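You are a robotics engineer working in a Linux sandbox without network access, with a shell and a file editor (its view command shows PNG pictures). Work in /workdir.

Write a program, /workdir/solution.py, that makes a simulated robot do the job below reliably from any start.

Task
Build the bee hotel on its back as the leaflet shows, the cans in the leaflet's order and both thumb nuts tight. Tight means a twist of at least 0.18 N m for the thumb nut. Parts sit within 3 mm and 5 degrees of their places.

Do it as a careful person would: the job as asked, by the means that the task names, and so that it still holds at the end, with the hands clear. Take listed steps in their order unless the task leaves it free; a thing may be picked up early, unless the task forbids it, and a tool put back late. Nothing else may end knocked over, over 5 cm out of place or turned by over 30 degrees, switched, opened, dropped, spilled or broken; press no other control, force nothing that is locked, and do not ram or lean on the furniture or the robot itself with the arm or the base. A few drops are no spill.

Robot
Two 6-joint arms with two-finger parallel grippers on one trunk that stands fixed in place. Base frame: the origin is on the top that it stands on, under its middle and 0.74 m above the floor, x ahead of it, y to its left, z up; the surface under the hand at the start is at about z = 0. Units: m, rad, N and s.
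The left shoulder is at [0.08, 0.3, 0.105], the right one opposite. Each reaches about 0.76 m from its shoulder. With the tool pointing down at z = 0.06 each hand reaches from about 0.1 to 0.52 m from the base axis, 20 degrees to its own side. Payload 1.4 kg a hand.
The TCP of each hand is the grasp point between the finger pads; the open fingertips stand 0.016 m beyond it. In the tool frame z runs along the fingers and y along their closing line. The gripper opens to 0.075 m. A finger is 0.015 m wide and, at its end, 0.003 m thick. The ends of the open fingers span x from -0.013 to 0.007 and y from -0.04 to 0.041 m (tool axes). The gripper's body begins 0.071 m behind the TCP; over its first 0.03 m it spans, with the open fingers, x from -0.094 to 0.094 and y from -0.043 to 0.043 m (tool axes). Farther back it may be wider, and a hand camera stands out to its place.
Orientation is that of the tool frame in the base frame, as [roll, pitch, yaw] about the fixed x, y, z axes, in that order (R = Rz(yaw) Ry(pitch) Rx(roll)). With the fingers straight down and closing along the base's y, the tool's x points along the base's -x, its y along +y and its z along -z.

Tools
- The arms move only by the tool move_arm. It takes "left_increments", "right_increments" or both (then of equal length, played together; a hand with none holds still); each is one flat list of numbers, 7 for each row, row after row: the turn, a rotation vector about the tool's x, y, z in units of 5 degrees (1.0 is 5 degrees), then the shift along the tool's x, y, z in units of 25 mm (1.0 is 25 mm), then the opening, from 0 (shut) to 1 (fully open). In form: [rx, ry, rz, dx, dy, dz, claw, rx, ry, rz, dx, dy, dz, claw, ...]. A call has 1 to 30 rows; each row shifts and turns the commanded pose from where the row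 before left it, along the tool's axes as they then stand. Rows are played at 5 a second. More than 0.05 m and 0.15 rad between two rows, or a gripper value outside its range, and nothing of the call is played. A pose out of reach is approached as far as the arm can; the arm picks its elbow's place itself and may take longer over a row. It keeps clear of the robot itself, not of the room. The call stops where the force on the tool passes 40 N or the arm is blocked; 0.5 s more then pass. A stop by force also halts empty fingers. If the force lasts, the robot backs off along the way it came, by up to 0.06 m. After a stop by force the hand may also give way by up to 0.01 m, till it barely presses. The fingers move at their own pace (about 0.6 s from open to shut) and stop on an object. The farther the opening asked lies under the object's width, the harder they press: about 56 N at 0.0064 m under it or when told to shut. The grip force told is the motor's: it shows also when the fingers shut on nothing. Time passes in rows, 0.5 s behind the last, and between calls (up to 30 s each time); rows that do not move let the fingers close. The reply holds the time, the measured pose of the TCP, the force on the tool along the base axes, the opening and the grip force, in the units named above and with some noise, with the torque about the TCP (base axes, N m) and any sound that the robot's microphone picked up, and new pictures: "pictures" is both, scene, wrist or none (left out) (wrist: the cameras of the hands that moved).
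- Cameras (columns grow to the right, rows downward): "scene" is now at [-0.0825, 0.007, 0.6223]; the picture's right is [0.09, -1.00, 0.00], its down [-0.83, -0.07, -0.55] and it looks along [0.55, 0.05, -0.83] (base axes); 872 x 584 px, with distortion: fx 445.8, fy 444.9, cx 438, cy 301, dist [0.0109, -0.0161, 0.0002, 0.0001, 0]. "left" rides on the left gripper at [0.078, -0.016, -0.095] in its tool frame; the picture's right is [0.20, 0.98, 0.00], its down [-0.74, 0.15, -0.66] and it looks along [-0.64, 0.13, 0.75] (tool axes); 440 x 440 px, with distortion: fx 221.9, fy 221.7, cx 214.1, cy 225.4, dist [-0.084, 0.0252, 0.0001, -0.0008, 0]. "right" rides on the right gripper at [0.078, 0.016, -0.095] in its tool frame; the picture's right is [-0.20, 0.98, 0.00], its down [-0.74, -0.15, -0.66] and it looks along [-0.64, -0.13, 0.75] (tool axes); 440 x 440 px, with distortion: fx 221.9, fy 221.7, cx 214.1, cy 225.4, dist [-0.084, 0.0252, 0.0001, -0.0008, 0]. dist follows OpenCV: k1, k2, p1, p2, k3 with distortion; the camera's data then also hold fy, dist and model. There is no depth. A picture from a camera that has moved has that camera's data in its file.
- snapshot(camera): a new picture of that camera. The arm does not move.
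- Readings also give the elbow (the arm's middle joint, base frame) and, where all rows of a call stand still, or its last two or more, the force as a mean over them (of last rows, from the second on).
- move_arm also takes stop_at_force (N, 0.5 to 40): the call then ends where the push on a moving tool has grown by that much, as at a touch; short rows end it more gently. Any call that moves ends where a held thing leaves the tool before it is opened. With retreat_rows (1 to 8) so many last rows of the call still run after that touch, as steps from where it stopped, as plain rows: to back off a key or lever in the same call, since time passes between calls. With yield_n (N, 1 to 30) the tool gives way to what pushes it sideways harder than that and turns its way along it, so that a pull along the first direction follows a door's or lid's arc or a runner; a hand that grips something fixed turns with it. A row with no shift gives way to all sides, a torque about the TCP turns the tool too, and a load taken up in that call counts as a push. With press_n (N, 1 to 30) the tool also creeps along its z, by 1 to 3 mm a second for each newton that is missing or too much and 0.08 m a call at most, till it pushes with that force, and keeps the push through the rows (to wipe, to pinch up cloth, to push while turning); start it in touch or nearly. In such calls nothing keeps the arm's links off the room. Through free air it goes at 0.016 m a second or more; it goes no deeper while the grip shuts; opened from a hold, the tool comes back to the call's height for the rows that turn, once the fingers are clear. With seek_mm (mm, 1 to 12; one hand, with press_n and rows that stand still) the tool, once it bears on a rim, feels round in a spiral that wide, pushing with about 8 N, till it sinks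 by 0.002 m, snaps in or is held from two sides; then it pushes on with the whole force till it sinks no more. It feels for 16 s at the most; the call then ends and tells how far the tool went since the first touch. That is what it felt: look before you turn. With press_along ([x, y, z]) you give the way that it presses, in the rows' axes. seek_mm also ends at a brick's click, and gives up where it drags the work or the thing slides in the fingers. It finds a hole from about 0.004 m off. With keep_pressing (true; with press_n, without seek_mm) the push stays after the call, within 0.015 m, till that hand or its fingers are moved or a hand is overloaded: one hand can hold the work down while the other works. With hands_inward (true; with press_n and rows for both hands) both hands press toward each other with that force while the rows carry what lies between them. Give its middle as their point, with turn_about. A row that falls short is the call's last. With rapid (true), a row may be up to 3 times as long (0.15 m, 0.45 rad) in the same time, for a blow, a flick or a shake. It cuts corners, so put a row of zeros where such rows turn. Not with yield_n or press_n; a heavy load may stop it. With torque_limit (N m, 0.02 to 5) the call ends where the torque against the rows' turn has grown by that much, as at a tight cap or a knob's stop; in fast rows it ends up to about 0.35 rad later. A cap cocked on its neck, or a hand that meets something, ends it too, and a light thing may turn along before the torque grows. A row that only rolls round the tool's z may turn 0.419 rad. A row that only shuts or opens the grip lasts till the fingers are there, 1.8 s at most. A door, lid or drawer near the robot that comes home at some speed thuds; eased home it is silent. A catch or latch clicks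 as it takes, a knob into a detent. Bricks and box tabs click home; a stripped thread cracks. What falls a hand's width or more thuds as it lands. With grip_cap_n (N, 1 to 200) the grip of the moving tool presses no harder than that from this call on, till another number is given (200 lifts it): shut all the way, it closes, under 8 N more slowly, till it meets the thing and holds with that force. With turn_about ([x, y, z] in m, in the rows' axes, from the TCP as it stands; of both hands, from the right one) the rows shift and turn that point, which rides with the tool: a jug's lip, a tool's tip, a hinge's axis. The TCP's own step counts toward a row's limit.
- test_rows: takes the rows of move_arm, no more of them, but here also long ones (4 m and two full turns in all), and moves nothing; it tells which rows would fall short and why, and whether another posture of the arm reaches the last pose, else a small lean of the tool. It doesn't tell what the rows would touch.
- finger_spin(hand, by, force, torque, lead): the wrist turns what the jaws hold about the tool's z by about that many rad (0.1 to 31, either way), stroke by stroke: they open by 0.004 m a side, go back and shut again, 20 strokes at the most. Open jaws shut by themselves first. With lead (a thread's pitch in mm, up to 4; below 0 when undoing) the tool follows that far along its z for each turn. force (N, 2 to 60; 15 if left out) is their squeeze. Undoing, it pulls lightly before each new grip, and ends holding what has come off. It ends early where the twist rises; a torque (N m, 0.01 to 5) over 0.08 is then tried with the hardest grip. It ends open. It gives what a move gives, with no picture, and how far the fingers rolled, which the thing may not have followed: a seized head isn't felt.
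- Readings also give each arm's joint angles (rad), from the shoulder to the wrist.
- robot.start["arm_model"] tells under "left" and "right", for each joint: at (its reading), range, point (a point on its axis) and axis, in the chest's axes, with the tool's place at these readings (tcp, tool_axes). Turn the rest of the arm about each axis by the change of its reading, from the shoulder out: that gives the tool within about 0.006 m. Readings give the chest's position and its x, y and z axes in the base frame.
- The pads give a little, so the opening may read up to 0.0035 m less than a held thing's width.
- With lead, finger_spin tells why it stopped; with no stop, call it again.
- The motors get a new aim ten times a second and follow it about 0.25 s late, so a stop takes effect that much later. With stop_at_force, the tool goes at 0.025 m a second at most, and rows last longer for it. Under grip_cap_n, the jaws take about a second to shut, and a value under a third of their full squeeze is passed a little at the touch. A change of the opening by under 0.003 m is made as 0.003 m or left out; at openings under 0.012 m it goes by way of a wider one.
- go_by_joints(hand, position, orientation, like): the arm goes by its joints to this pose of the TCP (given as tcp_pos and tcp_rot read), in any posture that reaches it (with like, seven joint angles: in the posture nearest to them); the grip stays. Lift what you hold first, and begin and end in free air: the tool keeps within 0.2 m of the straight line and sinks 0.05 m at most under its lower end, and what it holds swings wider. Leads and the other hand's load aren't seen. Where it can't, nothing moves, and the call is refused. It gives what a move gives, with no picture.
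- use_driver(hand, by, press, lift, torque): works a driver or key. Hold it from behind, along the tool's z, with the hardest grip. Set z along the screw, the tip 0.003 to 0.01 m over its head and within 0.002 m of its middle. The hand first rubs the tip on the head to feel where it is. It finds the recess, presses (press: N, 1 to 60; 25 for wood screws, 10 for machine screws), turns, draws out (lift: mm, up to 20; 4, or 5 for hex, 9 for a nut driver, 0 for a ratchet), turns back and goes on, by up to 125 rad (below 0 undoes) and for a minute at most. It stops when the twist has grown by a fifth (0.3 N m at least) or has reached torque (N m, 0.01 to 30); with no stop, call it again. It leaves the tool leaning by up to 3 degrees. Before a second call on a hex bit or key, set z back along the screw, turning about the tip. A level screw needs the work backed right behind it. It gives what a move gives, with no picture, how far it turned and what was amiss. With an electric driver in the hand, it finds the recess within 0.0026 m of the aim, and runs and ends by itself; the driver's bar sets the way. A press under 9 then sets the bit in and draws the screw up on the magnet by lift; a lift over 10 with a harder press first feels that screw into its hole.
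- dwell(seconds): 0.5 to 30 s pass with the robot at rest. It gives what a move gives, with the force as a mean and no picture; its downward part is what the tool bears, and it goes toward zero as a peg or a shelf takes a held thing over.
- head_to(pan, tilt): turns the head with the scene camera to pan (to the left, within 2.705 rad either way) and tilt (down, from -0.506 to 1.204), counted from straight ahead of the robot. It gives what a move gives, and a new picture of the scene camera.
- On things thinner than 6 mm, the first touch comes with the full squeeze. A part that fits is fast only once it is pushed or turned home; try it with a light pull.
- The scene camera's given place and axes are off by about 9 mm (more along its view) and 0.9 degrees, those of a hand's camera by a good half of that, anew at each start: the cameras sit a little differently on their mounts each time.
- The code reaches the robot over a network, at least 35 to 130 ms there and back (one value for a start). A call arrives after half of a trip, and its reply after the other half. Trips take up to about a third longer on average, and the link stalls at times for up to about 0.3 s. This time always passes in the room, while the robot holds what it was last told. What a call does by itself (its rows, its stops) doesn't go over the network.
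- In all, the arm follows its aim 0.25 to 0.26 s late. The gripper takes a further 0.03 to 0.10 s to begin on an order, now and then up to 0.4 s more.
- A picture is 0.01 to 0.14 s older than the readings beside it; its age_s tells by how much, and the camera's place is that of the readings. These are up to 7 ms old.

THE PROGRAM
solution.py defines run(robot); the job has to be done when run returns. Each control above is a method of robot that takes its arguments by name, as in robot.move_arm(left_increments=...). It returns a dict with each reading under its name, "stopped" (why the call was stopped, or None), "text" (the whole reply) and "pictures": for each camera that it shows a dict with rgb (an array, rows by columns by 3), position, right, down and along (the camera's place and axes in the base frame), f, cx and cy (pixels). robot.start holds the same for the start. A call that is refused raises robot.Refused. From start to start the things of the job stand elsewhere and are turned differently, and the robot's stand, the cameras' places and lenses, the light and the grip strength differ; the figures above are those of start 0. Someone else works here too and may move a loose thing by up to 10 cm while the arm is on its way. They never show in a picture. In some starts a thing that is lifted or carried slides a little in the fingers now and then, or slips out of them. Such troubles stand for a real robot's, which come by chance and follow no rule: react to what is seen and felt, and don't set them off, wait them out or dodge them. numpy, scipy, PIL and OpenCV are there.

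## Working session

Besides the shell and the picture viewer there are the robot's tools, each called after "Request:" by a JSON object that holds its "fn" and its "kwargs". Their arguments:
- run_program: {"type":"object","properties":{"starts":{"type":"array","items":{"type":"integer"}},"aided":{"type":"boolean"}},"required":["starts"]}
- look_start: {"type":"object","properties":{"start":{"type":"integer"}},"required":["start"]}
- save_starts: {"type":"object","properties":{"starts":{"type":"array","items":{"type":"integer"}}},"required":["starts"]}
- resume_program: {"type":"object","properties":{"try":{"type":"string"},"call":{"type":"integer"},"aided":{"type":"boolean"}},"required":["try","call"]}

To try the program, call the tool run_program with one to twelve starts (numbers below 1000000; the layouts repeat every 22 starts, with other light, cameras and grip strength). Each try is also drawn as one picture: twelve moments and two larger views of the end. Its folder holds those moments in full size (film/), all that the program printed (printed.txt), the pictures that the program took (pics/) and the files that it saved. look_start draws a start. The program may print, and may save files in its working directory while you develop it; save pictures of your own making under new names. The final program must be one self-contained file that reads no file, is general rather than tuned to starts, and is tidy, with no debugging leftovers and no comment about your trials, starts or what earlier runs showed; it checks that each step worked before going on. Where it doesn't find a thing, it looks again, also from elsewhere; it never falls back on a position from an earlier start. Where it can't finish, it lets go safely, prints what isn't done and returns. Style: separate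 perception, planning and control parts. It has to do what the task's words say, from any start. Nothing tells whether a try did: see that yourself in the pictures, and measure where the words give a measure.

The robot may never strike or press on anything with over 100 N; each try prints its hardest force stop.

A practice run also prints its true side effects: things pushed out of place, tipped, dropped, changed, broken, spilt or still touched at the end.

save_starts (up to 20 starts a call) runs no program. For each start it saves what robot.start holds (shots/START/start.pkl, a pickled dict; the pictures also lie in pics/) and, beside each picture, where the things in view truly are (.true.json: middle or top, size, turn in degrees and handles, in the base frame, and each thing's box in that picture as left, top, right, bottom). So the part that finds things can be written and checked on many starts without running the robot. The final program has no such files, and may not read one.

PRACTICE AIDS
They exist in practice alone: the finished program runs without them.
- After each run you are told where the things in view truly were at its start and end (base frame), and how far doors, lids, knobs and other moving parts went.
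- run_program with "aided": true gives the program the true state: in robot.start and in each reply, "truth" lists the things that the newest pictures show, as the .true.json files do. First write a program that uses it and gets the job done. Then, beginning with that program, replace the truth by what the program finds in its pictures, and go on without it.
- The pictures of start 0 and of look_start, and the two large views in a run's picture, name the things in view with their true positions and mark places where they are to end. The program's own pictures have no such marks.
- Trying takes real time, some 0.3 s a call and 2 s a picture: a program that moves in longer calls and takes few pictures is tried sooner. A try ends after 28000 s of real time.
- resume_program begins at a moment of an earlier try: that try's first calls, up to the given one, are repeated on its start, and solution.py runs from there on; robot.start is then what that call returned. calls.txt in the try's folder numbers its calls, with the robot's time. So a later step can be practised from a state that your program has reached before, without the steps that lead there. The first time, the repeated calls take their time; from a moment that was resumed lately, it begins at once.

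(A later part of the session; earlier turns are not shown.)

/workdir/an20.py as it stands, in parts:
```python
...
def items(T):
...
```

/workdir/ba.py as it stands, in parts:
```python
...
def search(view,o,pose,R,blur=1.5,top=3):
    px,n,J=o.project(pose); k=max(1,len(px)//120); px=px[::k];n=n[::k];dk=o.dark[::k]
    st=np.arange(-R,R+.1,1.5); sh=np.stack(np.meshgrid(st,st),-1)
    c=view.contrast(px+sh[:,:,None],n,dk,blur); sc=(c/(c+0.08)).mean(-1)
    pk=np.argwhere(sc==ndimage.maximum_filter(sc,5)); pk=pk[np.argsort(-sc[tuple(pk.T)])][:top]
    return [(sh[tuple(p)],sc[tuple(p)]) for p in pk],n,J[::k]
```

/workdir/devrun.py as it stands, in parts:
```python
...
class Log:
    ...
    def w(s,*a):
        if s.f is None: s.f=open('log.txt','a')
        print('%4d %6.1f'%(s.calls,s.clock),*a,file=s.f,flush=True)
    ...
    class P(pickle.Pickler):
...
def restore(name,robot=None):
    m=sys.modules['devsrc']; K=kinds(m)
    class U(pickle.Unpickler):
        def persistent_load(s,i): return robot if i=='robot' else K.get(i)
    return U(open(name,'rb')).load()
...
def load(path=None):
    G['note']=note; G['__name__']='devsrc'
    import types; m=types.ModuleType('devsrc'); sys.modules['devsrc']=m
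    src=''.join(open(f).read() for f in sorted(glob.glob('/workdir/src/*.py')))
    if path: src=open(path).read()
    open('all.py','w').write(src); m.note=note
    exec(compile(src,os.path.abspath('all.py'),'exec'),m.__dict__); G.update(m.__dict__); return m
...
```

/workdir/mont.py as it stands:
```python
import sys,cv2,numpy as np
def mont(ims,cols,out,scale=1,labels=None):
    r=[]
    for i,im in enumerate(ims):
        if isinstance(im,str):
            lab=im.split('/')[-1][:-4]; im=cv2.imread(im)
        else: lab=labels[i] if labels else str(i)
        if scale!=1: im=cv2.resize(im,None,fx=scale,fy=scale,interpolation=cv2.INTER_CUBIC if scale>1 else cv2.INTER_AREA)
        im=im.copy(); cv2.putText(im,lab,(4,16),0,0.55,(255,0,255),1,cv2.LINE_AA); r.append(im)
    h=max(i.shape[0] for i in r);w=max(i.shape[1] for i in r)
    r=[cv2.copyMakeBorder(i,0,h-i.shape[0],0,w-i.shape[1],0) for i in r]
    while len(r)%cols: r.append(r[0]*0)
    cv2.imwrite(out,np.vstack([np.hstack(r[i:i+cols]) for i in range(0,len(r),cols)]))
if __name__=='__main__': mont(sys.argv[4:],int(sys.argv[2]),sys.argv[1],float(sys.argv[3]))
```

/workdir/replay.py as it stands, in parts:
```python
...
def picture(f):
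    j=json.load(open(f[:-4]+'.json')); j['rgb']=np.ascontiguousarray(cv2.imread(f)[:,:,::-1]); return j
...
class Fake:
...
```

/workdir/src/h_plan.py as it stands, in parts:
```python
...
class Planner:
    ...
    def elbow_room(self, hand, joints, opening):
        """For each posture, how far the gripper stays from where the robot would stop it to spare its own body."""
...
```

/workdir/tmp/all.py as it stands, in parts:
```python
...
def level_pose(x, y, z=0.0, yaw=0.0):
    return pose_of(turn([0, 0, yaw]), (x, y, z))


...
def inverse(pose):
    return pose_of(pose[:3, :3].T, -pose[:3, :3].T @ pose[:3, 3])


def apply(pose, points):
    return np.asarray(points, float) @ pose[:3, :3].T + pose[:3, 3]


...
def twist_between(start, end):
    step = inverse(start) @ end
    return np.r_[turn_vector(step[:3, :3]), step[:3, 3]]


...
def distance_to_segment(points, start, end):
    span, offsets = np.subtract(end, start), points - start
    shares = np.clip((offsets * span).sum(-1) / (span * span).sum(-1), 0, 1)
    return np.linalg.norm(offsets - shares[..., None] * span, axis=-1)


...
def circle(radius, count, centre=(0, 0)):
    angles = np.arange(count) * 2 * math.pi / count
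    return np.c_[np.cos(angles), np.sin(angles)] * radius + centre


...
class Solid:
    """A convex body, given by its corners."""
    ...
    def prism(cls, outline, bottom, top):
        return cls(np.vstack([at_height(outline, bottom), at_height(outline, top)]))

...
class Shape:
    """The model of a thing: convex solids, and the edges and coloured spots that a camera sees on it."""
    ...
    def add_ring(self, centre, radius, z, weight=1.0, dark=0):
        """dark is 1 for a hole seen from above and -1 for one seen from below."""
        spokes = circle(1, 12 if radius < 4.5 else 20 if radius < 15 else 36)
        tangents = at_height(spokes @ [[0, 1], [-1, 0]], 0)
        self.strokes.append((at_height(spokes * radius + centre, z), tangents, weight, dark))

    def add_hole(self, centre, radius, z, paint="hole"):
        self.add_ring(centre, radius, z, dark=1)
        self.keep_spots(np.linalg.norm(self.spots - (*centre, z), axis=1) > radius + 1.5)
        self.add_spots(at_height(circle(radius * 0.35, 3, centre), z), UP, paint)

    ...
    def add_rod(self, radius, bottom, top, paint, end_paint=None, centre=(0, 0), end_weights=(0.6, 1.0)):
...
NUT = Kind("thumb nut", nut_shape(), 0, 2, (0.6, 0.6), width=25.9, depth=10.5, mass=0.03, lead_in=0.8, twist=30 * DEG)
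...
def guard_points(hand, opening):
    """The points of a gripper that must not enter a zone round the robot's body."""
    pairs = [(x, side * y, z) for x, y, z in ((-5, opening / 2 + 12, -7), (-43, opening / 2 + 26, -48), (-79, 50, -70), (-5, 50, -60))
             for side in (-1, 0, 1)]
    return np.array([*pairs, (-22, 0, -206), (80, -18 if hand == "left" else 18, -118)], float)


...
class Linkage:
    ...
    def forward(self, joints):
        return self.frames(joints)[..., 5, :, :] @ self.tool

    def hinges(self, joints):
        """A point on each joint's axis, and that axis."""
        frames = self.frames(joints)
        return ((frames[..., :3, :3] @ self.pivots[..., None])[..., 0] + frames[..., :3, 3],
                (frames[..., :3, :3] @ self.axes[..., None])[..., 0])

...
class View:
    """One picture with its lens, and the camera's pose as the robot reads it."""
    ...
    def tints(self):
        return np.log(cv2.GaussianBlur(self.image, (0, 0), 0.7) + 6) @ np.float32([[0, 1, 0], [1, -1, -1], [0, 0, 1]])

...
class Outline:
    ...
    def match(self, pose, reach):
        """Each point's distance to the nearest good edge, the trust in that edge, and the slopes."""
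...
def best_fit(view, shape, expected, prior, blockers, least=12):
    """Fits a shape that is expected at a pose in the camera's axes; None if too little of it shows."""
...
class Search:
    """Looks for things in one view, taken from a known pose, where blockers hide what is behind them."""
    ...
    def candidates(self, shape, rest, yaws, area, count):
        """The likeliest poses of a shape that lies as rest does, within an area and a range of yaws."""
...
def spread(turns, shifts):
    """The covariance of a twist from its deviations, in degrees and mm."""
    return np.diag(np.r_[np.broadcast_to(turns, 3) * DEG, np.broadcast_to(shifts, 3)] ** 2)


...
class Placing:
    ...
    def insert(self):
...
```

View /workdir/tmp/a.png

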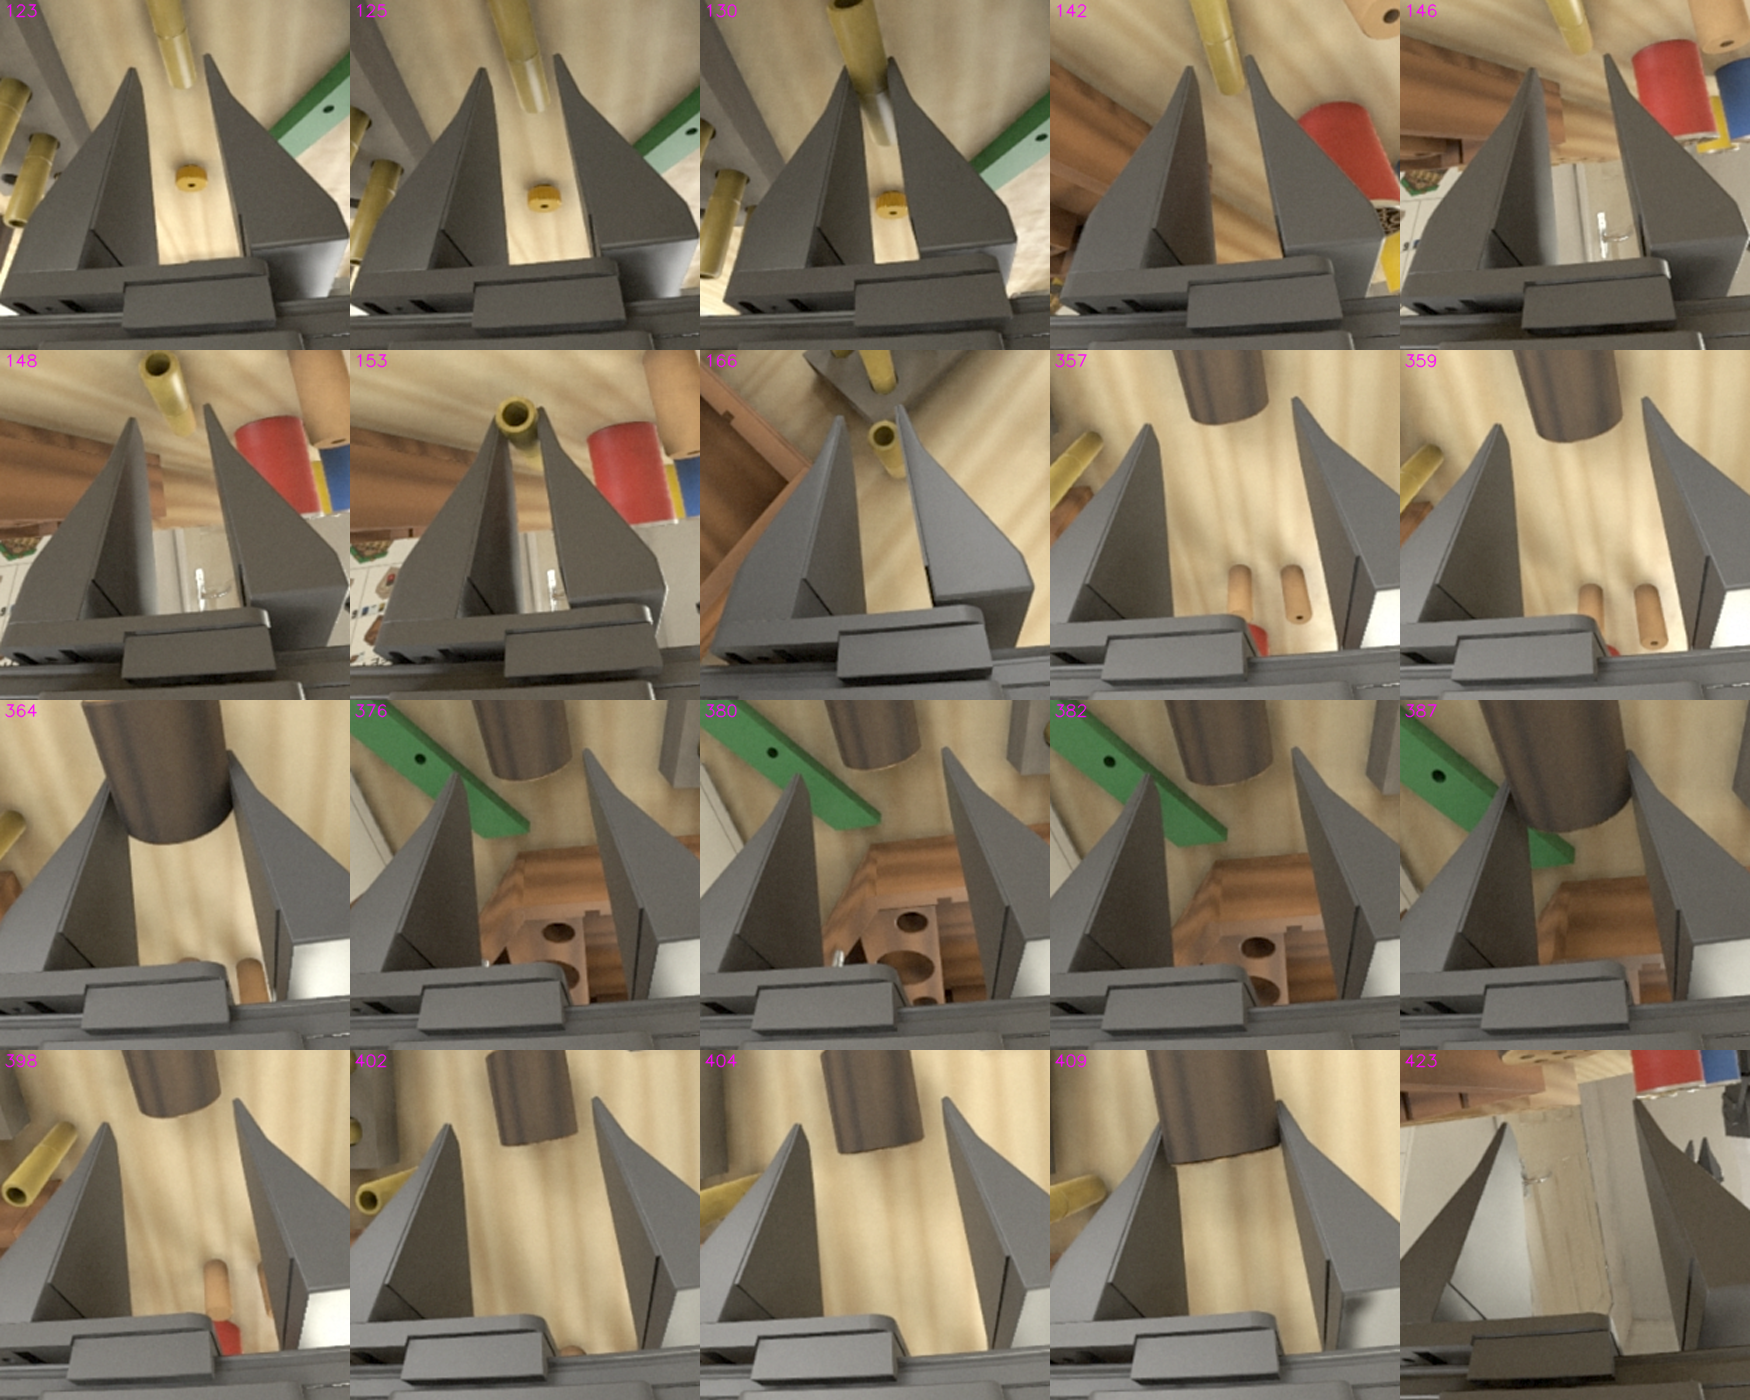

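```bash
cd /workdir; cat > tmp/z1.py <<'E'
import sys; sys.path.insert(0,'/workdir')
import numpy as np, cv2, json, re
from replay import Fake
from mont import mont
run='031_start13'; rb=Fake(run,0)
def crop(n,p,h):
    f=rb.pics[n-1]; im=cv2.imread(f); j=json.load(open(f[:-4]+'.json')); p=np.array(p)/1000-j['position']
    u=int(np.clip(j['f']*(p@j['right'])/(p@j['along'])+j['cx'],h,440-h)); v=int(np.clip(j['f']*(p@j['down'])/(p@j['along'])+j['cy'],h,440-h))
    return cv2.resize((255*(im[v-h:v+h,u-h:u+h]/255.)**.75).astype(np.uint8),(420,420),interpolation=cv2.INTER_CUBIC)
L=open(f'/workdir/runs/{run}/log.txt').read().split('\n')
def at(l): return [float(x) for x in re.search(r'\((\S+) (\S+)',l).groups()]
ims=[];labs=[]
for l in L:
    if 'pick log' in l and int(l.split()[0])<300 or 'shot' in l and 'upturned log' in l and int(l.split()[0]) in(430,435,437) or 'shot' in l and 'fallen log' in l and int(l.split()[0]) in(343,348,350):
        ims.append(crop(int(l.split()[0]),at(l)+[30],48)); labs.append(l[:40])
im=cv2.imread(rb.pics[152]); ims.append(cv2.resize(im[175:235,178:238],(420,420),interpolation=cv2.INTER_CUBIC)); labs.append('cane bottom')
im=cv2.imread(rb.pics[71]); ims.append(cv2.resize(im[150:270,160:280],(420,420),interpolation=cv2.INTER_CUBIC)); labs.append('cane top')
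for l in L:
    if 'shot' in l and int(l.split()[0]) in(115,117): ims.append(crop(int(l.split()[0]),at(l)+[8],42)); labs.append(l[:60])
mont(ims,4,'/workdir/tmp/a.png',1,labs)
E
python3 tmp/z1.py
```

```text
(no output)
```

View /workdir/tmp/a.png

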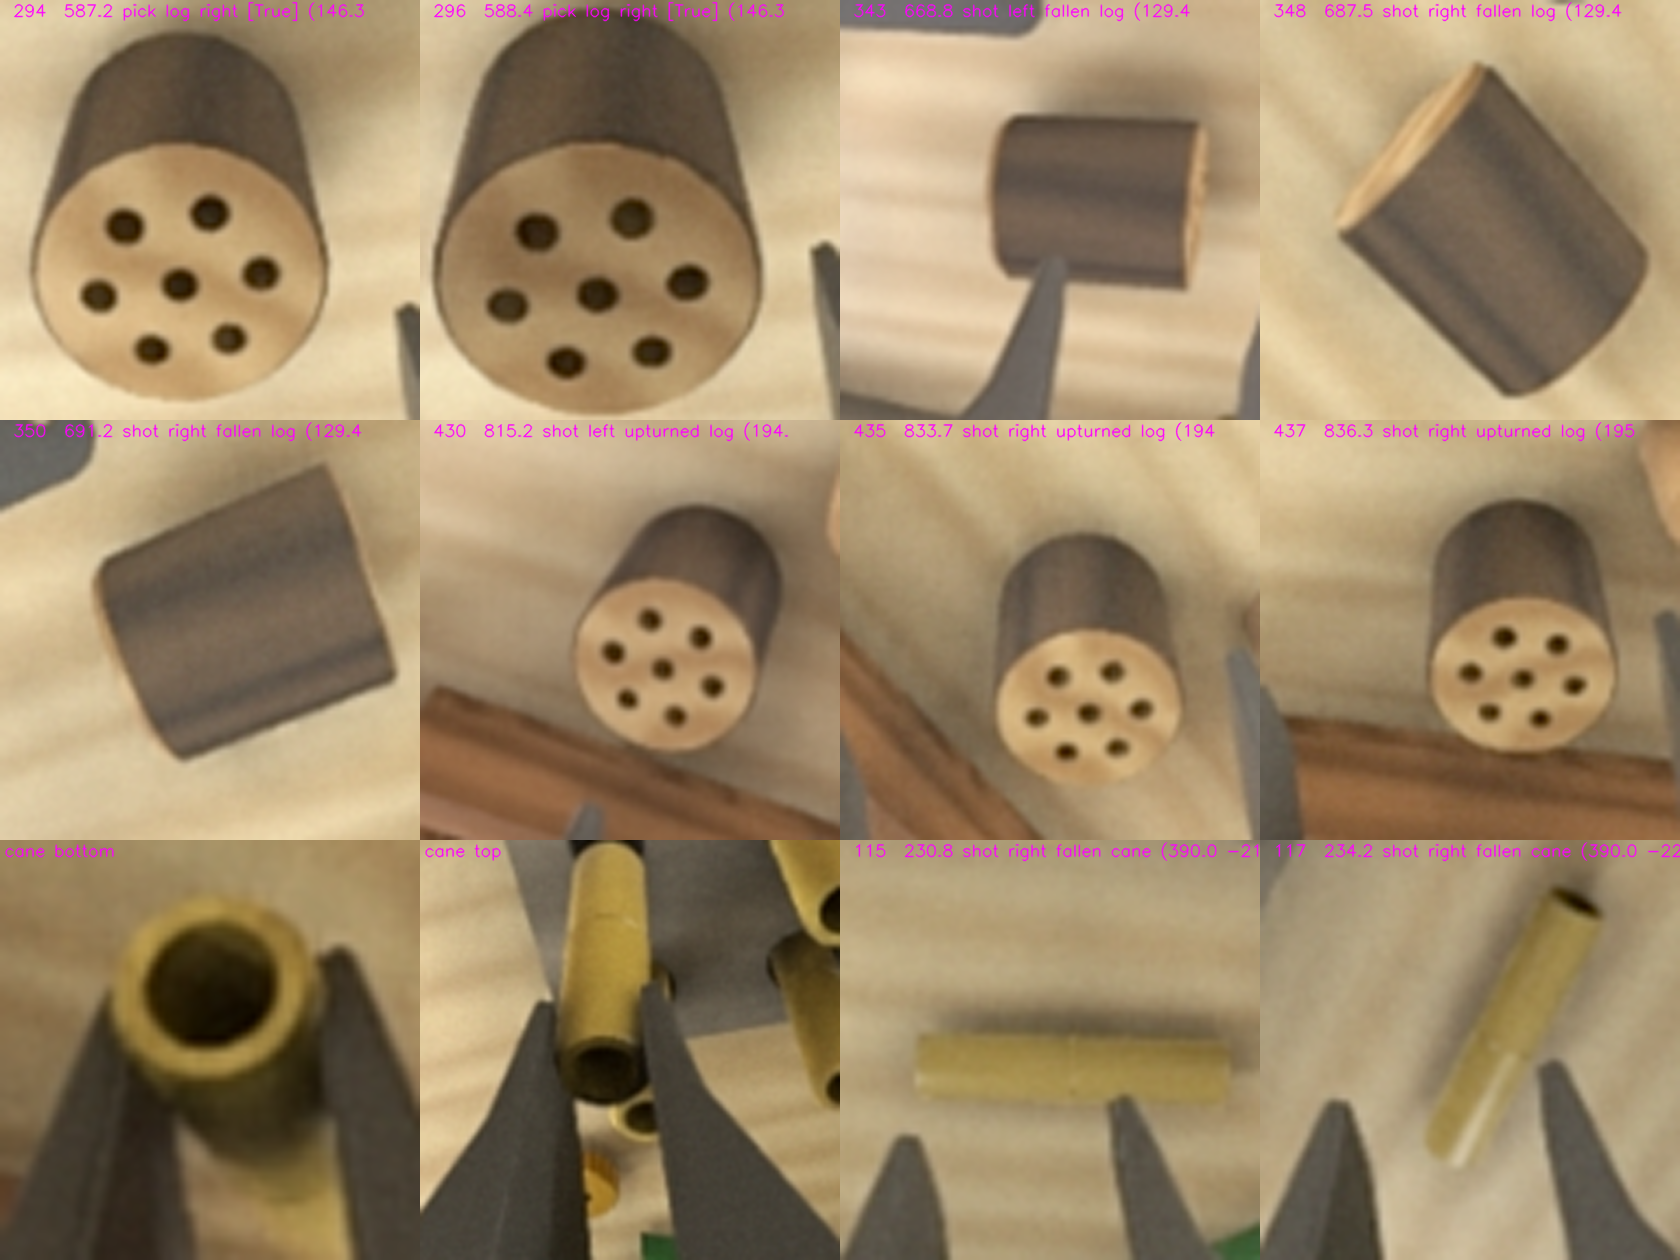

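```bash
cd /workdir; python3 lg.py 031_start15 197 216 "route|mv " | cut -c1-330; python3 - <<'E'
import pickle,numpy as np
np.set_printoptions(precision=2,suppress=True,linewidth=200)
r=pickle.load(open('/workdir/runs/031_start15/record.pkl','rb'))
for i in range(206,214):
    n,a,x=r[i]
    if 'left_tcp_pos' in x: print(i+1,n,x['left_tcp_pos'],np.array(x['left_joint angles']),{k:v for k,v in x.items() if 'reach' in k or 'allow' in k})
import glob
s=pickle.load(open(sorted(glob.glob('/workdir/shots/*/start.pkl'))[0],'rb')); print(s['arm_model']['left']['range'])
E
grep -m2 refused runs/031_start15/log.txt
```

```text
197 plan cork left 8.69 direct 
198 route left 1008.14 
200 mv l d [132.63 22.7 3.39 -70.57 15.58 16.41] err [-0.08 0.18 -0.33 0.3 0.02 -0.09] bias [ 0.02 -0.03 -0.05 -0.36 0.04 -0.03] F [1.6, -0.7, 1.9] 
201 pick cork left [True] (299.7 -161.6 -0.1 y-0.0 l0.0) pitch 48.00 
202 mv l d [-0.03 1.34 2.5 -3.62 0.04 -0.18] err [ 0.07 -0.13 0.04 0.07 0.04 -0.13] bias [ 0.03 -0.04 -0.05 -0.33 0.05 -0.04] F [1.2, -0.4, 0.5] 
202 settle 0.43 -0.89 
203 pick cork left [True] (299.7 -161.6 -0.1 y-0.0 l0.0) pitch 48.00 
204 mv l d [-0.04 0.81 1.79 -2.64 0.06 -0.12] err [ 0.03 -0.13 0.06 0.16 0.06 -0.15] bias [ 0.03 -0.04 -0.05 -0.33 0.05 -0.04] F [0.0, -0.1, 0.5] 
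205 mv l d [ 0.02 0.19 0.55 -0.66 0.07 -0.13] err [-0.03 0.06 0.19 -0.17 0.08 -0.13] bias [ 0.02 -0.03 -0.03 -0.33 0.05 -0.05] F [0.3, -0.8, 1.5] 
205 settle 0.47 1.26 
206 call move_arm {'left_increments': 2, 'grip_cap_n': 200} {} [-0.4, 0.4, 1.9] [0.05, 0.06, -0.05] 0.0193 
206 width 19.30 
207 mv l d [-0.1 -1.18 -1.87 3. -0.06 -0.07] err [ 0.04 -0.15 0.03 0.08 0.05 0.02] bias [ 0.02 -0.03 -0.03 -0.33 0.05 -0.05] F [-0.2, 0.7, -0.7] 
208 held [True] (-5.2 4.8 50.8 y135.3 l131.7) 
208 place fallen cork (190.0 160.0 0.0 y-150.0 l0.0) clear 0.00 
208 route left 518.25 
209 call move_arm {'left_increments': 30} {'left hand out of reach, approached as far as the arm can': "row 28 (row 28: the arm would meet the robot's body; short by 0.022 m  
209 mv l d [ 28.57 -13.44 35.59 51.71 15.44 -62.3 ] err [ -2.74 15.62 11.88 -23.15 -4.76 -6.93] bias [ 0.02 -0.03 -0.03 -0.33 0.05 -0.05] F [0.9, 0.1, -0.5] 
210 refused it found no way there; nothing moved 
211 call move_arm {'left_increments': 3} {'left hand out of reach, approached as far as the arm can': "row 1 (row 1: the arm would meet the robot's body; short by 0.041 m and 
211 mv l d [ -2.86 16.77 12.35 -24.83 -4.93 -6.83] err [ -2.83 16.79 12.31 -24.8 -4.93 -6.8 ] bias [-0.7 0.7 0.7 -0.7 -0.7 -0.7] F [-0.1, 0.7, 0.1] 
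211 settle 3.46 117.38 
211 refused it found no way there; nothing moved 
212 call move_arm {'left_increments': 3} {'left hand out of reach, approached as far as the arm can': "row 1 (row 1: the arm would meet the robot's body; short by 0.043 m and 
212 mv l d [ -2.83 16.79 12.31 -24.8 -4.93 -6.8 ] err [ -2.8 16.8 12.3 -24.78 -4.94 -6.77] bias [-0.7 0.7 0.7 -0.7 -0.7 -0.7] F [0.4, -0.3, 0.0] 
212 settle 3.44 117.40 
212 refused it found no way there; nothing moved 
213 call move_arm {'left_increments': 3} {'left hand out of reach, approached as far as the arm can': "row 1 (row 1: the arm would meet the robot's body; short by 0.042 m and 
213 mv l d [ -2.8 16.8 12.3 -24.78 -4.94 -6.77] err [ -2.85 16.68 12.31 -24.85 -5.03 -6.88] bias [-0.7 0.7 0.7 -0.7 -0.7 -0.7] F [0.5, -0.3, 0.7] 
213 settle 3.47 117.59 
213 refused it found no way there; nothing moved 
214 call move_arm {'left_increments': 3} {'left hand out of reach, approached as far as the arm can': "row 1 (row 1: the arm would meet the robot's body; short by 0.042 m and 
214 mv l d [ -2.84 16.68 12.31 -24.84 -5.02 -6.89] err [ -2.84 16.67 12.29 -24.82 -5.02 -6.89] bias [-0.7 0.7 0.7 -0.7 -0.7 -0.7] F [-0.1, 0.6, -0.3] 
214 settle 3.41 117.55 
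215 refused it found no way there; nothing moved 
216 call move_arm {'left_increments': 3} {'left hand out of reach, approached as far as the arm can': "row 1 (row 1: the arm would meet the robot's body; short by 0.044 m and 
216 mv l d [ -2.89 17.93 12.75 -26.45 -4.96 -6.87] err [ -2.9 17.95 12.73 -26.45 -4.96 -6.87] bias [-0.7 0.7 0.7 -0.7 -0.7 -0.7] F [0.5, 0.0, 0.2] 
216 settle 3.24 123.95 
216 refused it found no way there; nothing moved
207 move_arm [0.2838, -0.175, 0.0803] [1.19 0.43 0.   1.7  0.13 1.82 0.26] {"left joints allow a turn about the tool's z of": [2.269, -1.745]}
209 move_arm [0.1524, 0.1336, 0.1392] [ 1.74 -0.08  0.    2.12  1.44  2.18 -0.71] {'left hand out of reach, approached as far as the arm can': "row 28 (row 28: the arm would meet the robot's body; short by 0.022 m and 0.035 rad)", "left joints allow a turn about the tool's z of": [0.0, -2.967]}
211 move_arm [0.1525, 0.1337, 0.1391] [ 1.74 -0.08  0.    2.12  1.44  2.18 -0.71] {'left hand out of reach, approached as far as the arm can': "row 1 (row 1: the arm would meet the robot's body; short by 0.041 m and 0.07 rad)", "left joints allow a turn about the tool's z of": [0.0, -2.967]}
212 move_arm [0.1526, 0.1337, 0.1391] [ 1.74 -0.08  0.    2.12  1.44  2.18 -0.71] {'left hand out of reach, approached as far as the arm can': "row 1 (row 1: the arm would meet the robot's body; short by 0.043 m and 0.07 rad)", "left joints allow a turn about the tool's z of": [0.0, -2.967]}
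213 move_arm [0.1526, 0.1337, 0.1391] [ 1.74 -0.08  0.    2.12  1.44  2.18 -0.71] {'left hand out of reach, approached as far as the arm can': "row 1 (row 1: the arm would meet the robot's body; short by 0.042 m and 0.07 rad)", "left joints allow a turn about the tool's z of": [0.0, -2.967]}
214 move_arm [0.1526, 0.1337, 0.139] [ 1.74 -0.08  0.    2.12  1.44  2.18 -0.71] {'left hand out of reach, approached as far as the arm can': "row 1 (row 1: the arm would meet the robot's body; short by 0.042 m and 0.07 rad)", "left joints allow a turn about the tool's z of": [0.0, -2.967]}
[[-2.58309, 3.01942], [-1.53589, 2.05949], [0.0, 0.0], [0.03491, 3.05433], [-1.53589, 1.53589], [0.03491, 3.10669], [-2.05949, 2.05949]]
 210  430.6 refused it found no way there; nothing moved
 211  431.6 refused it found no way there; nothing moved
```

```bash
cd /workdir; grep -l "meet the robot" runs/02[7-9]*/log.txt runs/03*/log.txt; cat > tmp/off2.py <<'E'
import sys,glob,os,time,pickle; sys.path.insert(0,'/workdir'); os.chdir('/workdir/tmp')
import devrun; from devrun import np
m=devrun.load()
job=devrun.restore('/workdir/runs/031_start15/cp/197.pkl'); w=job.world; P=m.Planner(w)
j=np.array([1.74,-0.08,2.12,1.44,2.18,-0.71]); L=w.tools['left'].linkage
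piv,ax=L.hinges(j); print(piv); T=L.forward(j); print(T, P.elbow_room('left',j[None],20))
pts=m.apply(T,m.guard_points('left',20))
for a,b,r in m.BODY_ZONES+[(piv[1],piv[2],63)]: print(np.round(m.distance_to_segment(pts,np.array(a),np.array(b))-r), '|', np.round(m.distance_to_segment(piv[2:],np.array(a),np.array(b))-r))
E
python3 tmp/off2.py; ls runs/031_start15/film
```

```text
runs/031_start15/log.txt
00_0s.png
01_21s.png
02_60s.png
03_110s.png
04_150s.png
05_213s.png
06_285s.png
07_357s.png
08_440s.png
09_466s.png
10_484s.png
11_498s.pngTraceback (most recent call last):
  File "/workdir/tmp/off2.py", line 4, in <module>
    job=devrun.restore('/workdir/runs/031_start15/cp/197.pkl'); w=job.world; P=m.Planner(w)
  File "/workdir/devrun.py", line 68, in restore
    return U(open(name,'rb')).load()
             ~~~~^^^^^^^^^^^
FileNotFoundError: [Errno 2] No such file or directory: '/workdir/runs/031_start15/cp/197.pkl'
```

```bash
cd /workdir; ls runs/031_start15/cp | tr '\n' ' '; sed -i 's/197.pkl/196.pkl/' tmp/off2.py; python3 tmp/off2.py
```

```text
119.pkl 156.pkl 196.pkl 23.pkl 59.pkl 82.pkl [[ 60.2  300.2   64.2 ]
 [ 56.78 280.49 105.1 ]
 [ 60.38 301.32 368.25]
 [ 19.    59.17 311.04]
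 [ 16.86  46.6  228.13]
 [ 44.68  89.38 213.9 ]]
[[  0.63   0.49   0.61 152.16]
 [  0.49  -0.85   0.17 133.62]
 [  0.6    0.19  -0.77 139.1 ]
 [  0.     0.     0.     1.  ]] [62.77]
[163. 158. 156. 122. 111. 107.  95.  71.  67. 158. 142. 140.  82. 208.] | [303.  78.  41.  85.]
[156. 153. 152. 122. 115. 115.  97.  83.  85. 163. 154. 155. 199. 250.] | [386. 217. 133. 138.]
[395. 378. 362. 375. 346. 318. 366. 323. 281. 406. 366. 329. 357. 431.] | [584. 340. 301. 337.]
[108. 130. 151. 106. 139. 173. 117. 157. 202.  83. 131. 180. 203. 139.] | [169. 239. 212. 164.]
[336. 322. 308. 319. 292. 268. 308. 269. 234. 355. 321. 291. 345. 406.] | [565. 340. 278. 304.]
[ 87. 106. 125.  83. 111. 142.  86. 122. 163.  94. 128. 168. 232. 195.] | [276. 267. 209. 167.]
[ 91. 113. 135.  87. 120. 155.  96. 137. 182.  63. 111. 160. 149.  77.] | [-63. 177. 183. 137.]
```

View /workdir/runs/031_start15/film/10_484s.png

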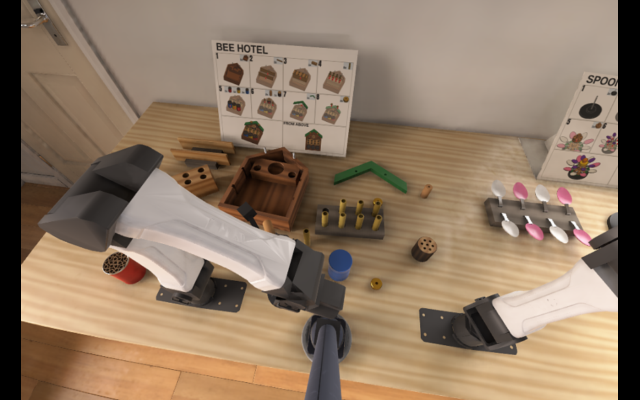

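```bash
cd /workdir; for r in 031_start13 029_start17 029_start23 029_start26; do echo $r; grep -B9 -E "(nut|cork) has moved" runs/$r/log.txt | grep -E "see .*(nut|cork)|pick|sightings|adopt|SETB" | cut -c1-150; done
```

```text
031_start13
 444  857.3    see right thumb nut 0.45 s2 n49 [-0.00 -0.01 0.01 | -0.0 0.2 0.2]
 444  857.3    see right thumb nut 0.57 s2 n49 [-0.02 -0.32 0.03 | -2.6 -1.3 1.1] loose 1
 444  857.3    see right thumb nut 0.58 s1 n49 [-0.08 -0.45 0.04 | -2.7 -1.4 1.2] loose 3
 444  857.3 pick thumb nut right [False] (377.0 -365.8 0.3 y0.0 l0.0) pitch 48.00
 445  857.3    sightings right thumb nut 0.65/0.56@377,-364 0.80/0.55@378,-364 0.62/0.55@379,-363
 445  857.3   adopt thumb nut (377.6 -364.9 0.0 y-0.0 l0.0) merit 0.01
 445  857.3 SETBACK the thumb nut has moved
029_start17
 635  719.3 pick thumb nut right [True] (422.3 -342.8 0.2 y-0.0 l0.0) pitch 42.00
 637  720.2    see right thumb nut 0.43 s1 n49 [-0.00 -0.07 0.01 | 0.2 0.0 0.5]
 637  720.2    see right thumb nut 0.55 s2 n49 [-0.02 -0.40 0.03 | -2.4 0.5 1.5] loose 1
 637  720.2    see right thumb nut 0.56 s1 n49 [-0.04 -0.51 0.02 | -2.8 0.5 1.7] loose 3
 637  720.2 pick thumb nut right [False] (422.3 -342.8 0.2 y-0.0 l0.0) pitch 42.00
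 638  720.2    sightings right thumb nut 0.69/0.57@427,-343 0.79/0.55@425,-342 0.55/0.58@431,-343
 638  720.2   adopt thumb nut (428.0 -343.7 0.0 y-0.0 l0.0) merit 0.04
 638  720.2 SETBACK the thumb nut has moved
029_start23
 457  528.3    see right cork 0.46 s0 n53 [0.01 0.02 -0.00 | -0.1 0.1 -0.2]
 457  528.3    see right cork 0.59 s1 n53 [-0.05 0.11 0.01 | -1.8 0.1 -1.0] loose 1
 457  528.3    see right cork 0.60 s1 n53 [-0.03 0.08 0.01 | -1.8 0.1 -1.0] loose 3
 457  528.3    see right cork 0.64 s1 n64 [0.01 0.04 -0.03 | -0.1 0.1 0.3]
 457  528.3 pick cork right [False] (227.5 68.4 0.1 y0.0 l0.0) pitch 6.00
 458  528.3    sightings right cork 0.68/0.66@225,69 0.48/0.15@153,-23
 458  528.3   adopt cork (225.4 69.3 0.0 y-0.0 l0.0) merit 0.14
 458  528.3 SETBACK the cork has moved
 605  731.7    see right thumb nut 0.04 s0 n48 [0.00 0.00 -0.00 | -0.0 -0.0 0.0]
 605  731.7    see right thumb nut 0.10 s1 n48 [-0.05 0.31 0.00 | -4.1 -0.4 -0.5] loose 1
 605  731.7    see right thumb nut 0.08 s12 n39 [0.13 -0.47 0.02 | 35.6 21.9 1.3] loose 3
 605  731.7 pick thumb nut right [False] (419.0 -224.5 0.3 y-0.0 l0.0) pitch 18.00
 606  731.7    sightings right thumb nut 0.82/0.67@483,-290 0.54/0.67@484,-291 0.54/0.62@481,-290
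 606  731.7   adopt thumb nut (483.4 -290.9 0.0 y0.0 l0.0) merit 0.24
 606  731.7 SETBACK the thumb nut has moved
029_start26
 606  691.6    see left thumb nut 0.43 s0 n49 [0.01 -0.01 0.01 | -0.0 0.1 0.1]
 606  691.6    see left thumb nut 0.57 s1 n49 [-0.12 -0.12 0.01 | -0.7 0.6 1.4] loose 1
 606  691.6    see left thumb nut 0.58 s0 n49 [-0.09 -0.10 0.01 | -0.1 0.1 1.1] loose 3
 606  691.6 pick thumb nut left [False] (429.0 -156.5 0.3 y-0.0 l0.0) pitch 35.00
 609  693.5    sightings left thumb nut 0.63/0.60@430,-157 0.62/0.60@432,-159 0.55/0.60@427,-155
 609  693.5   adopt thumb nut (430.3 -157.7 0.0 y0.0 l0.0) merit 0.03
 609  693.5 SETBACK the thumb nut has moved
 618  711.9    see right thumb nut 0.44 s1 n49 [-0.02 -0.02 0.01 | -0.1 -0.1 0.3]
 618  711.9    see right thumb nut 0.57 s1 n49 [0.07 -0.27 0.02 | 0.1 0.1 1.3] loose 1
 618  711.9    see right thumb nut 0.58 s1 n49 [0.09 -0.32 0.02 | -0.2 -0.2 1.5] loose 3
 618  711.9 pick thumb nut right [False] (428.7 -157.0 0.0 y0.0 l0.0) pitch 42.00
 619  711.9    sightings right thumb nut 0.79/0.56@429,-155 0.73/0.56@431,-153 0.56/0.56@433,-152
 619  711.9   adopt thumb nut (429.7 -155.4 0.0 y-0.0 l0.0) merit 0.02
 619  711.9 SETBACK the thumb nut has moved
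```

```bash
cd /workdir; cat > tmp/z1.py <<'E'
import sys; sys.path.insert(0,'/workdir')
import numpy as np, cv2, json, re
from replay import Fake
from mont import mont
def crop(run,n,p,h):
    f=Fake(run,0).pics[n-1]; im=cv2.imread(f); j=json.load(open(f[:-4]+'.json')); p=np.array(p)/1000-j['position']
    u=int(np.clip(j['f']*(p@j['right'])/(p@j['along'])+j['cx'],h,440-h)); v=int(np.clip(j['f']*(p@j['down'])/(p@j['along'])+j['cy'],h,440-h))
    ov=cv2.imread(f'runs/{run}/ov/{n:03d}_{f.split("_")[-1][:-4]}.jpg')
    return [cv2.resize((255*(im[v-h:v+h,u-h:u+h]/255.)**.75).astype(np.uint8),(400,400),interpolation=cv2.INTER_CUBIC),cv2.resize(ov[2*(v-h):2*(v+h),2*(u-h):2*(u+h)],(400,400),interpolation=cv2.INTER_CUBIC)]
ims=crop('031_start13',444,(377,-366,10),45)+crop('029_start17',637,(422,-343,10),45)+crop('029_start26',606,(429,-156,10),45)+crop('029_start23',457,(227,68,20),50)
mont(ims,4,'/workdir/tmp/a.png',1)
E
python3 tmp/z1.py
```

```text
(no output)
```

View /workdir/tmp/a.png

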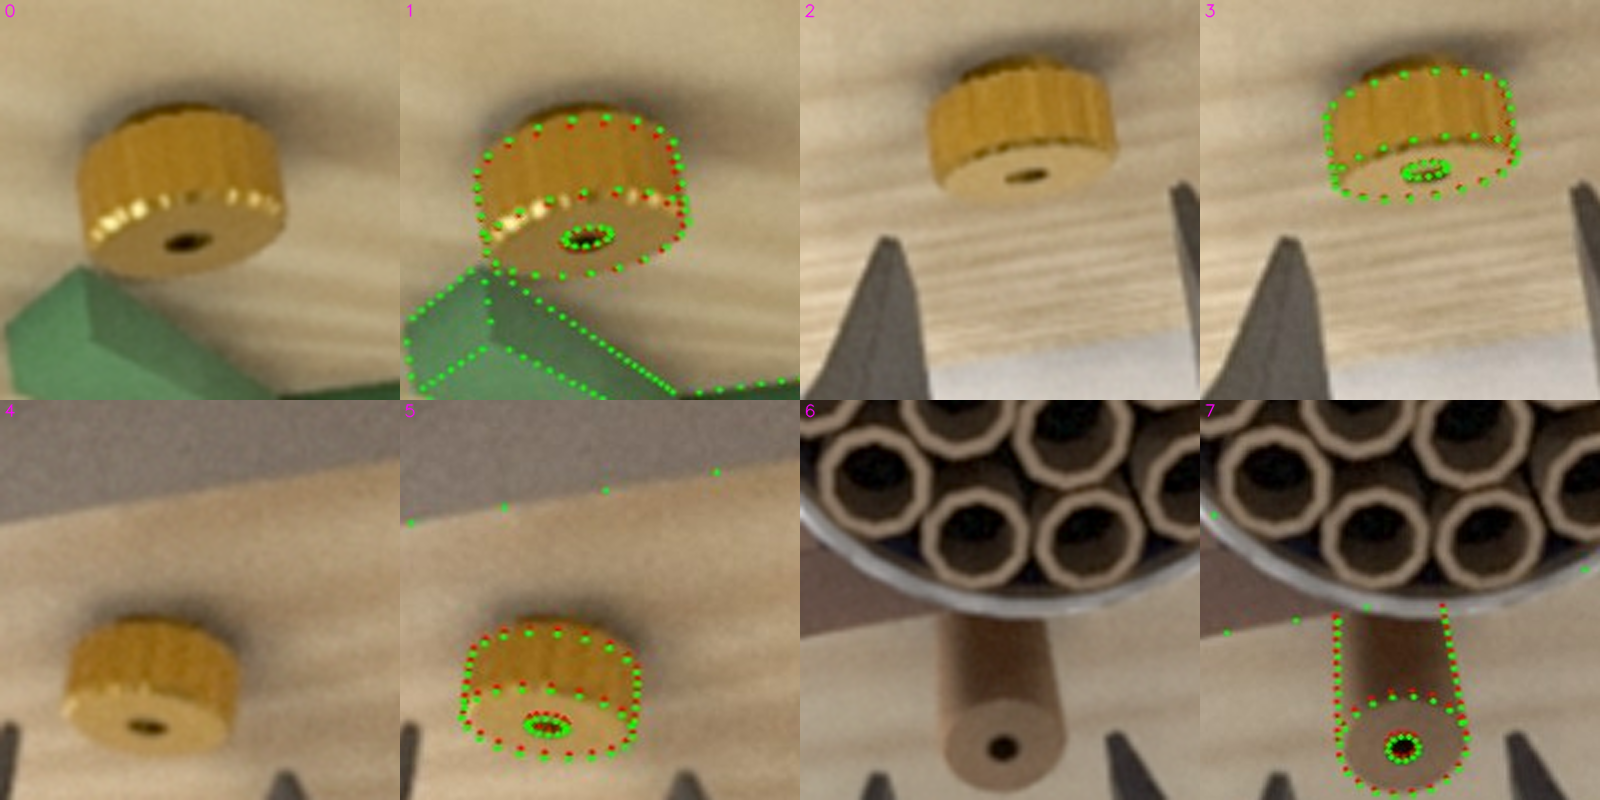

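```bash
cd /workdir; cat > tmp/nutfit.py <<'E'
import sys,glob,os,re,pickle; sys.path.insert(0,'/workdir'); os.chdir('/workdir/tmp')
import devrun; from devrun import np
from replay import Fake,picture
m=devrun.load(); data=[]
for run in sorted(glob.glob('/workdir/runs/029*'))+['/workdir/runs/031_start13']:
    run=os.path.basename(run); rb=Fake(run,0); last=0
    for l in open(f'/workdir/runs/{run}/log.txt'):
        g=re.match(r'\s*(\d+) .*pick thumb nut (\w+) \[(\w+)\] \((\S+) (\S+) .*pitch (\S+)',l)
        if g and float(g[6])>(-1 if len(data)%3==0 else 20) and not(run=='029_start23' and g[1]=='605'):
            v=m.View(g[2],picture(rb.pics[int(g[1])-1])); e=m.inverse(v.read_pose)@m.level_pose(float(g[4]),float(g[5]))
            v.table_tint=np.median(v.tints[40:200,100:340].reshape(-1,3),0); s=m.Search(v,v.read_pose,[])
            x,y=float(g[4]),float(g[5]); c=s.candidates(m.NUT.shape,np.eye(4),(0,0),(x-40,x+40,y-40,y+40),1)
            if not c: continue
            e=m.inverse(v.read_pose)@c[0][1]; f=m.best_fit(v,m.NUT.shape,e,m.spread((2,2,.01),6),[])
            if f and f.score>.5: data.append((v,f.pose,float(g[6])))
print(len(data),[int(d[2]) for d in data])
def shape(z0,z1,rt,rh,w1,w2,hole):
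    s=m.Shape(); s.add_rod(12.95,z0,z1,'brass',end_weights=(w1,w2)); s.add_ring((0,0),rt,14); s.add_hole((0,0),hole,14)
    s.solids.append(m.Solid.prism(m.circle(rt,16),z1,14))
    if rh: s.add_rod(rh,0.3,z0,None,end_weights=(0.6,0))
    return s
def ev(s):
    fs=[m.best_fit(v,s,p,m.spread((1.5,1.5,.01),2),[]) for v,p,_ in data]
    sc=np.array([f.score for f in fs]); lo=np.array([d[2]>28 for d in data])
    return sc.mean(),sc[lo].mean(),sc[~lo].mean(),np.mean([m.twist_between(d[1],f.pose)[5] for d,f in zip(data,fs)])
print('old',ev(m.NUT.shape))
p=[4.0,13.2,12.3,0,0.6,0,3.0]
for i,vals in [(0,[3,3.5,4,4.5,5.2]),(2,[11.8,12.1,12.4,12.7]),(1,[12.8,13.2,13.6]),(6,[2.6,2.8,3.0,3.2]),(3,[0,7,8,9,10]),(0,[3,3.5,4,4.5,5])]:
    r=[(ev(shape(*(p[:i]+[x]+p[i+1:]))),x) for x in vals]; print(i,[(x,np.round(e,2).tolist()) for e,x in r],flush=True); p[i]=max(r)[1]
print(p)
E
python3 tmp/nutfit.py
```

```text
20 [24, 24, 42, 42, 24, 24, 30, 30, 35, 35, 42, 42, 6, 30, 30, 30, 30, 24, 24, 48]
old (np.float64(0.6583617348991722), np.float64(0.6387081961197024), np.float64(0.6948611640610441), np.float64(0.03869819622262725))
0 [(3, [0.72, 0.69, 0.78, -0.19]), (3.5, [0.74, 0.71, 0.8, 0.08]), (4, [0.73, 0.7, 0.78, 0.3]), (4.5, [0.7, 0.68, 0.75, 0.35]), (5.2, [0.68, 0.66, 0.72, 0.43])]
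2 [(11.8, [0.75, 0.71, 0.82, 0.38]), (12.1, [0.75, 0.71, 0.81, 0.2]), (12.4, [0.73, 0.71, 0.78, 0.04]), (12.7, [0.71, 0.69, 0.74, -0.02])]
1 [(12.8, [0.75, 0.71, 0.81, 0.19]), (13.2, [0.75, 0.71, 0.81, 0.2]), (13.6, [0.75, 0.72, 0.81, 0.2])]
6 [(2.6, [0.73, 0.7, 0.77, 0.32]), (2.8, [0.75, 0.72, 0.81, 0.26]), (3.0, [0.75, 0.72, 0.81, 0.2]), (3.2, [0.72, 0.7, 0.78, 0.19])]
3 [(0, [0.75, 0.72, 0.81, 0.2]), (7, [0.75, 0.71, 0.81, 0.22]), (8, [0.74, 0.71, 0.81, 0.19]), (9, [0.74, 0.7, 0.81, 0.21]), (10, [0.73, 0.68, 0.81, 0.2])]
0 [(3, [0.73, 0.69, 0.79, -0.02]), (3.5, [0.75, 0.72, 0.81, 0.2]), (4, [0.74, 0.71, 0.81, 0.44]), (4.5, [0.72, 0.68, 0.78, 0.46]), (5, [0.7, 0.67, 0.75, 0.48])]
[3.5, 13.6, 12.1, 0, 0.6, 0, 3.0]
```

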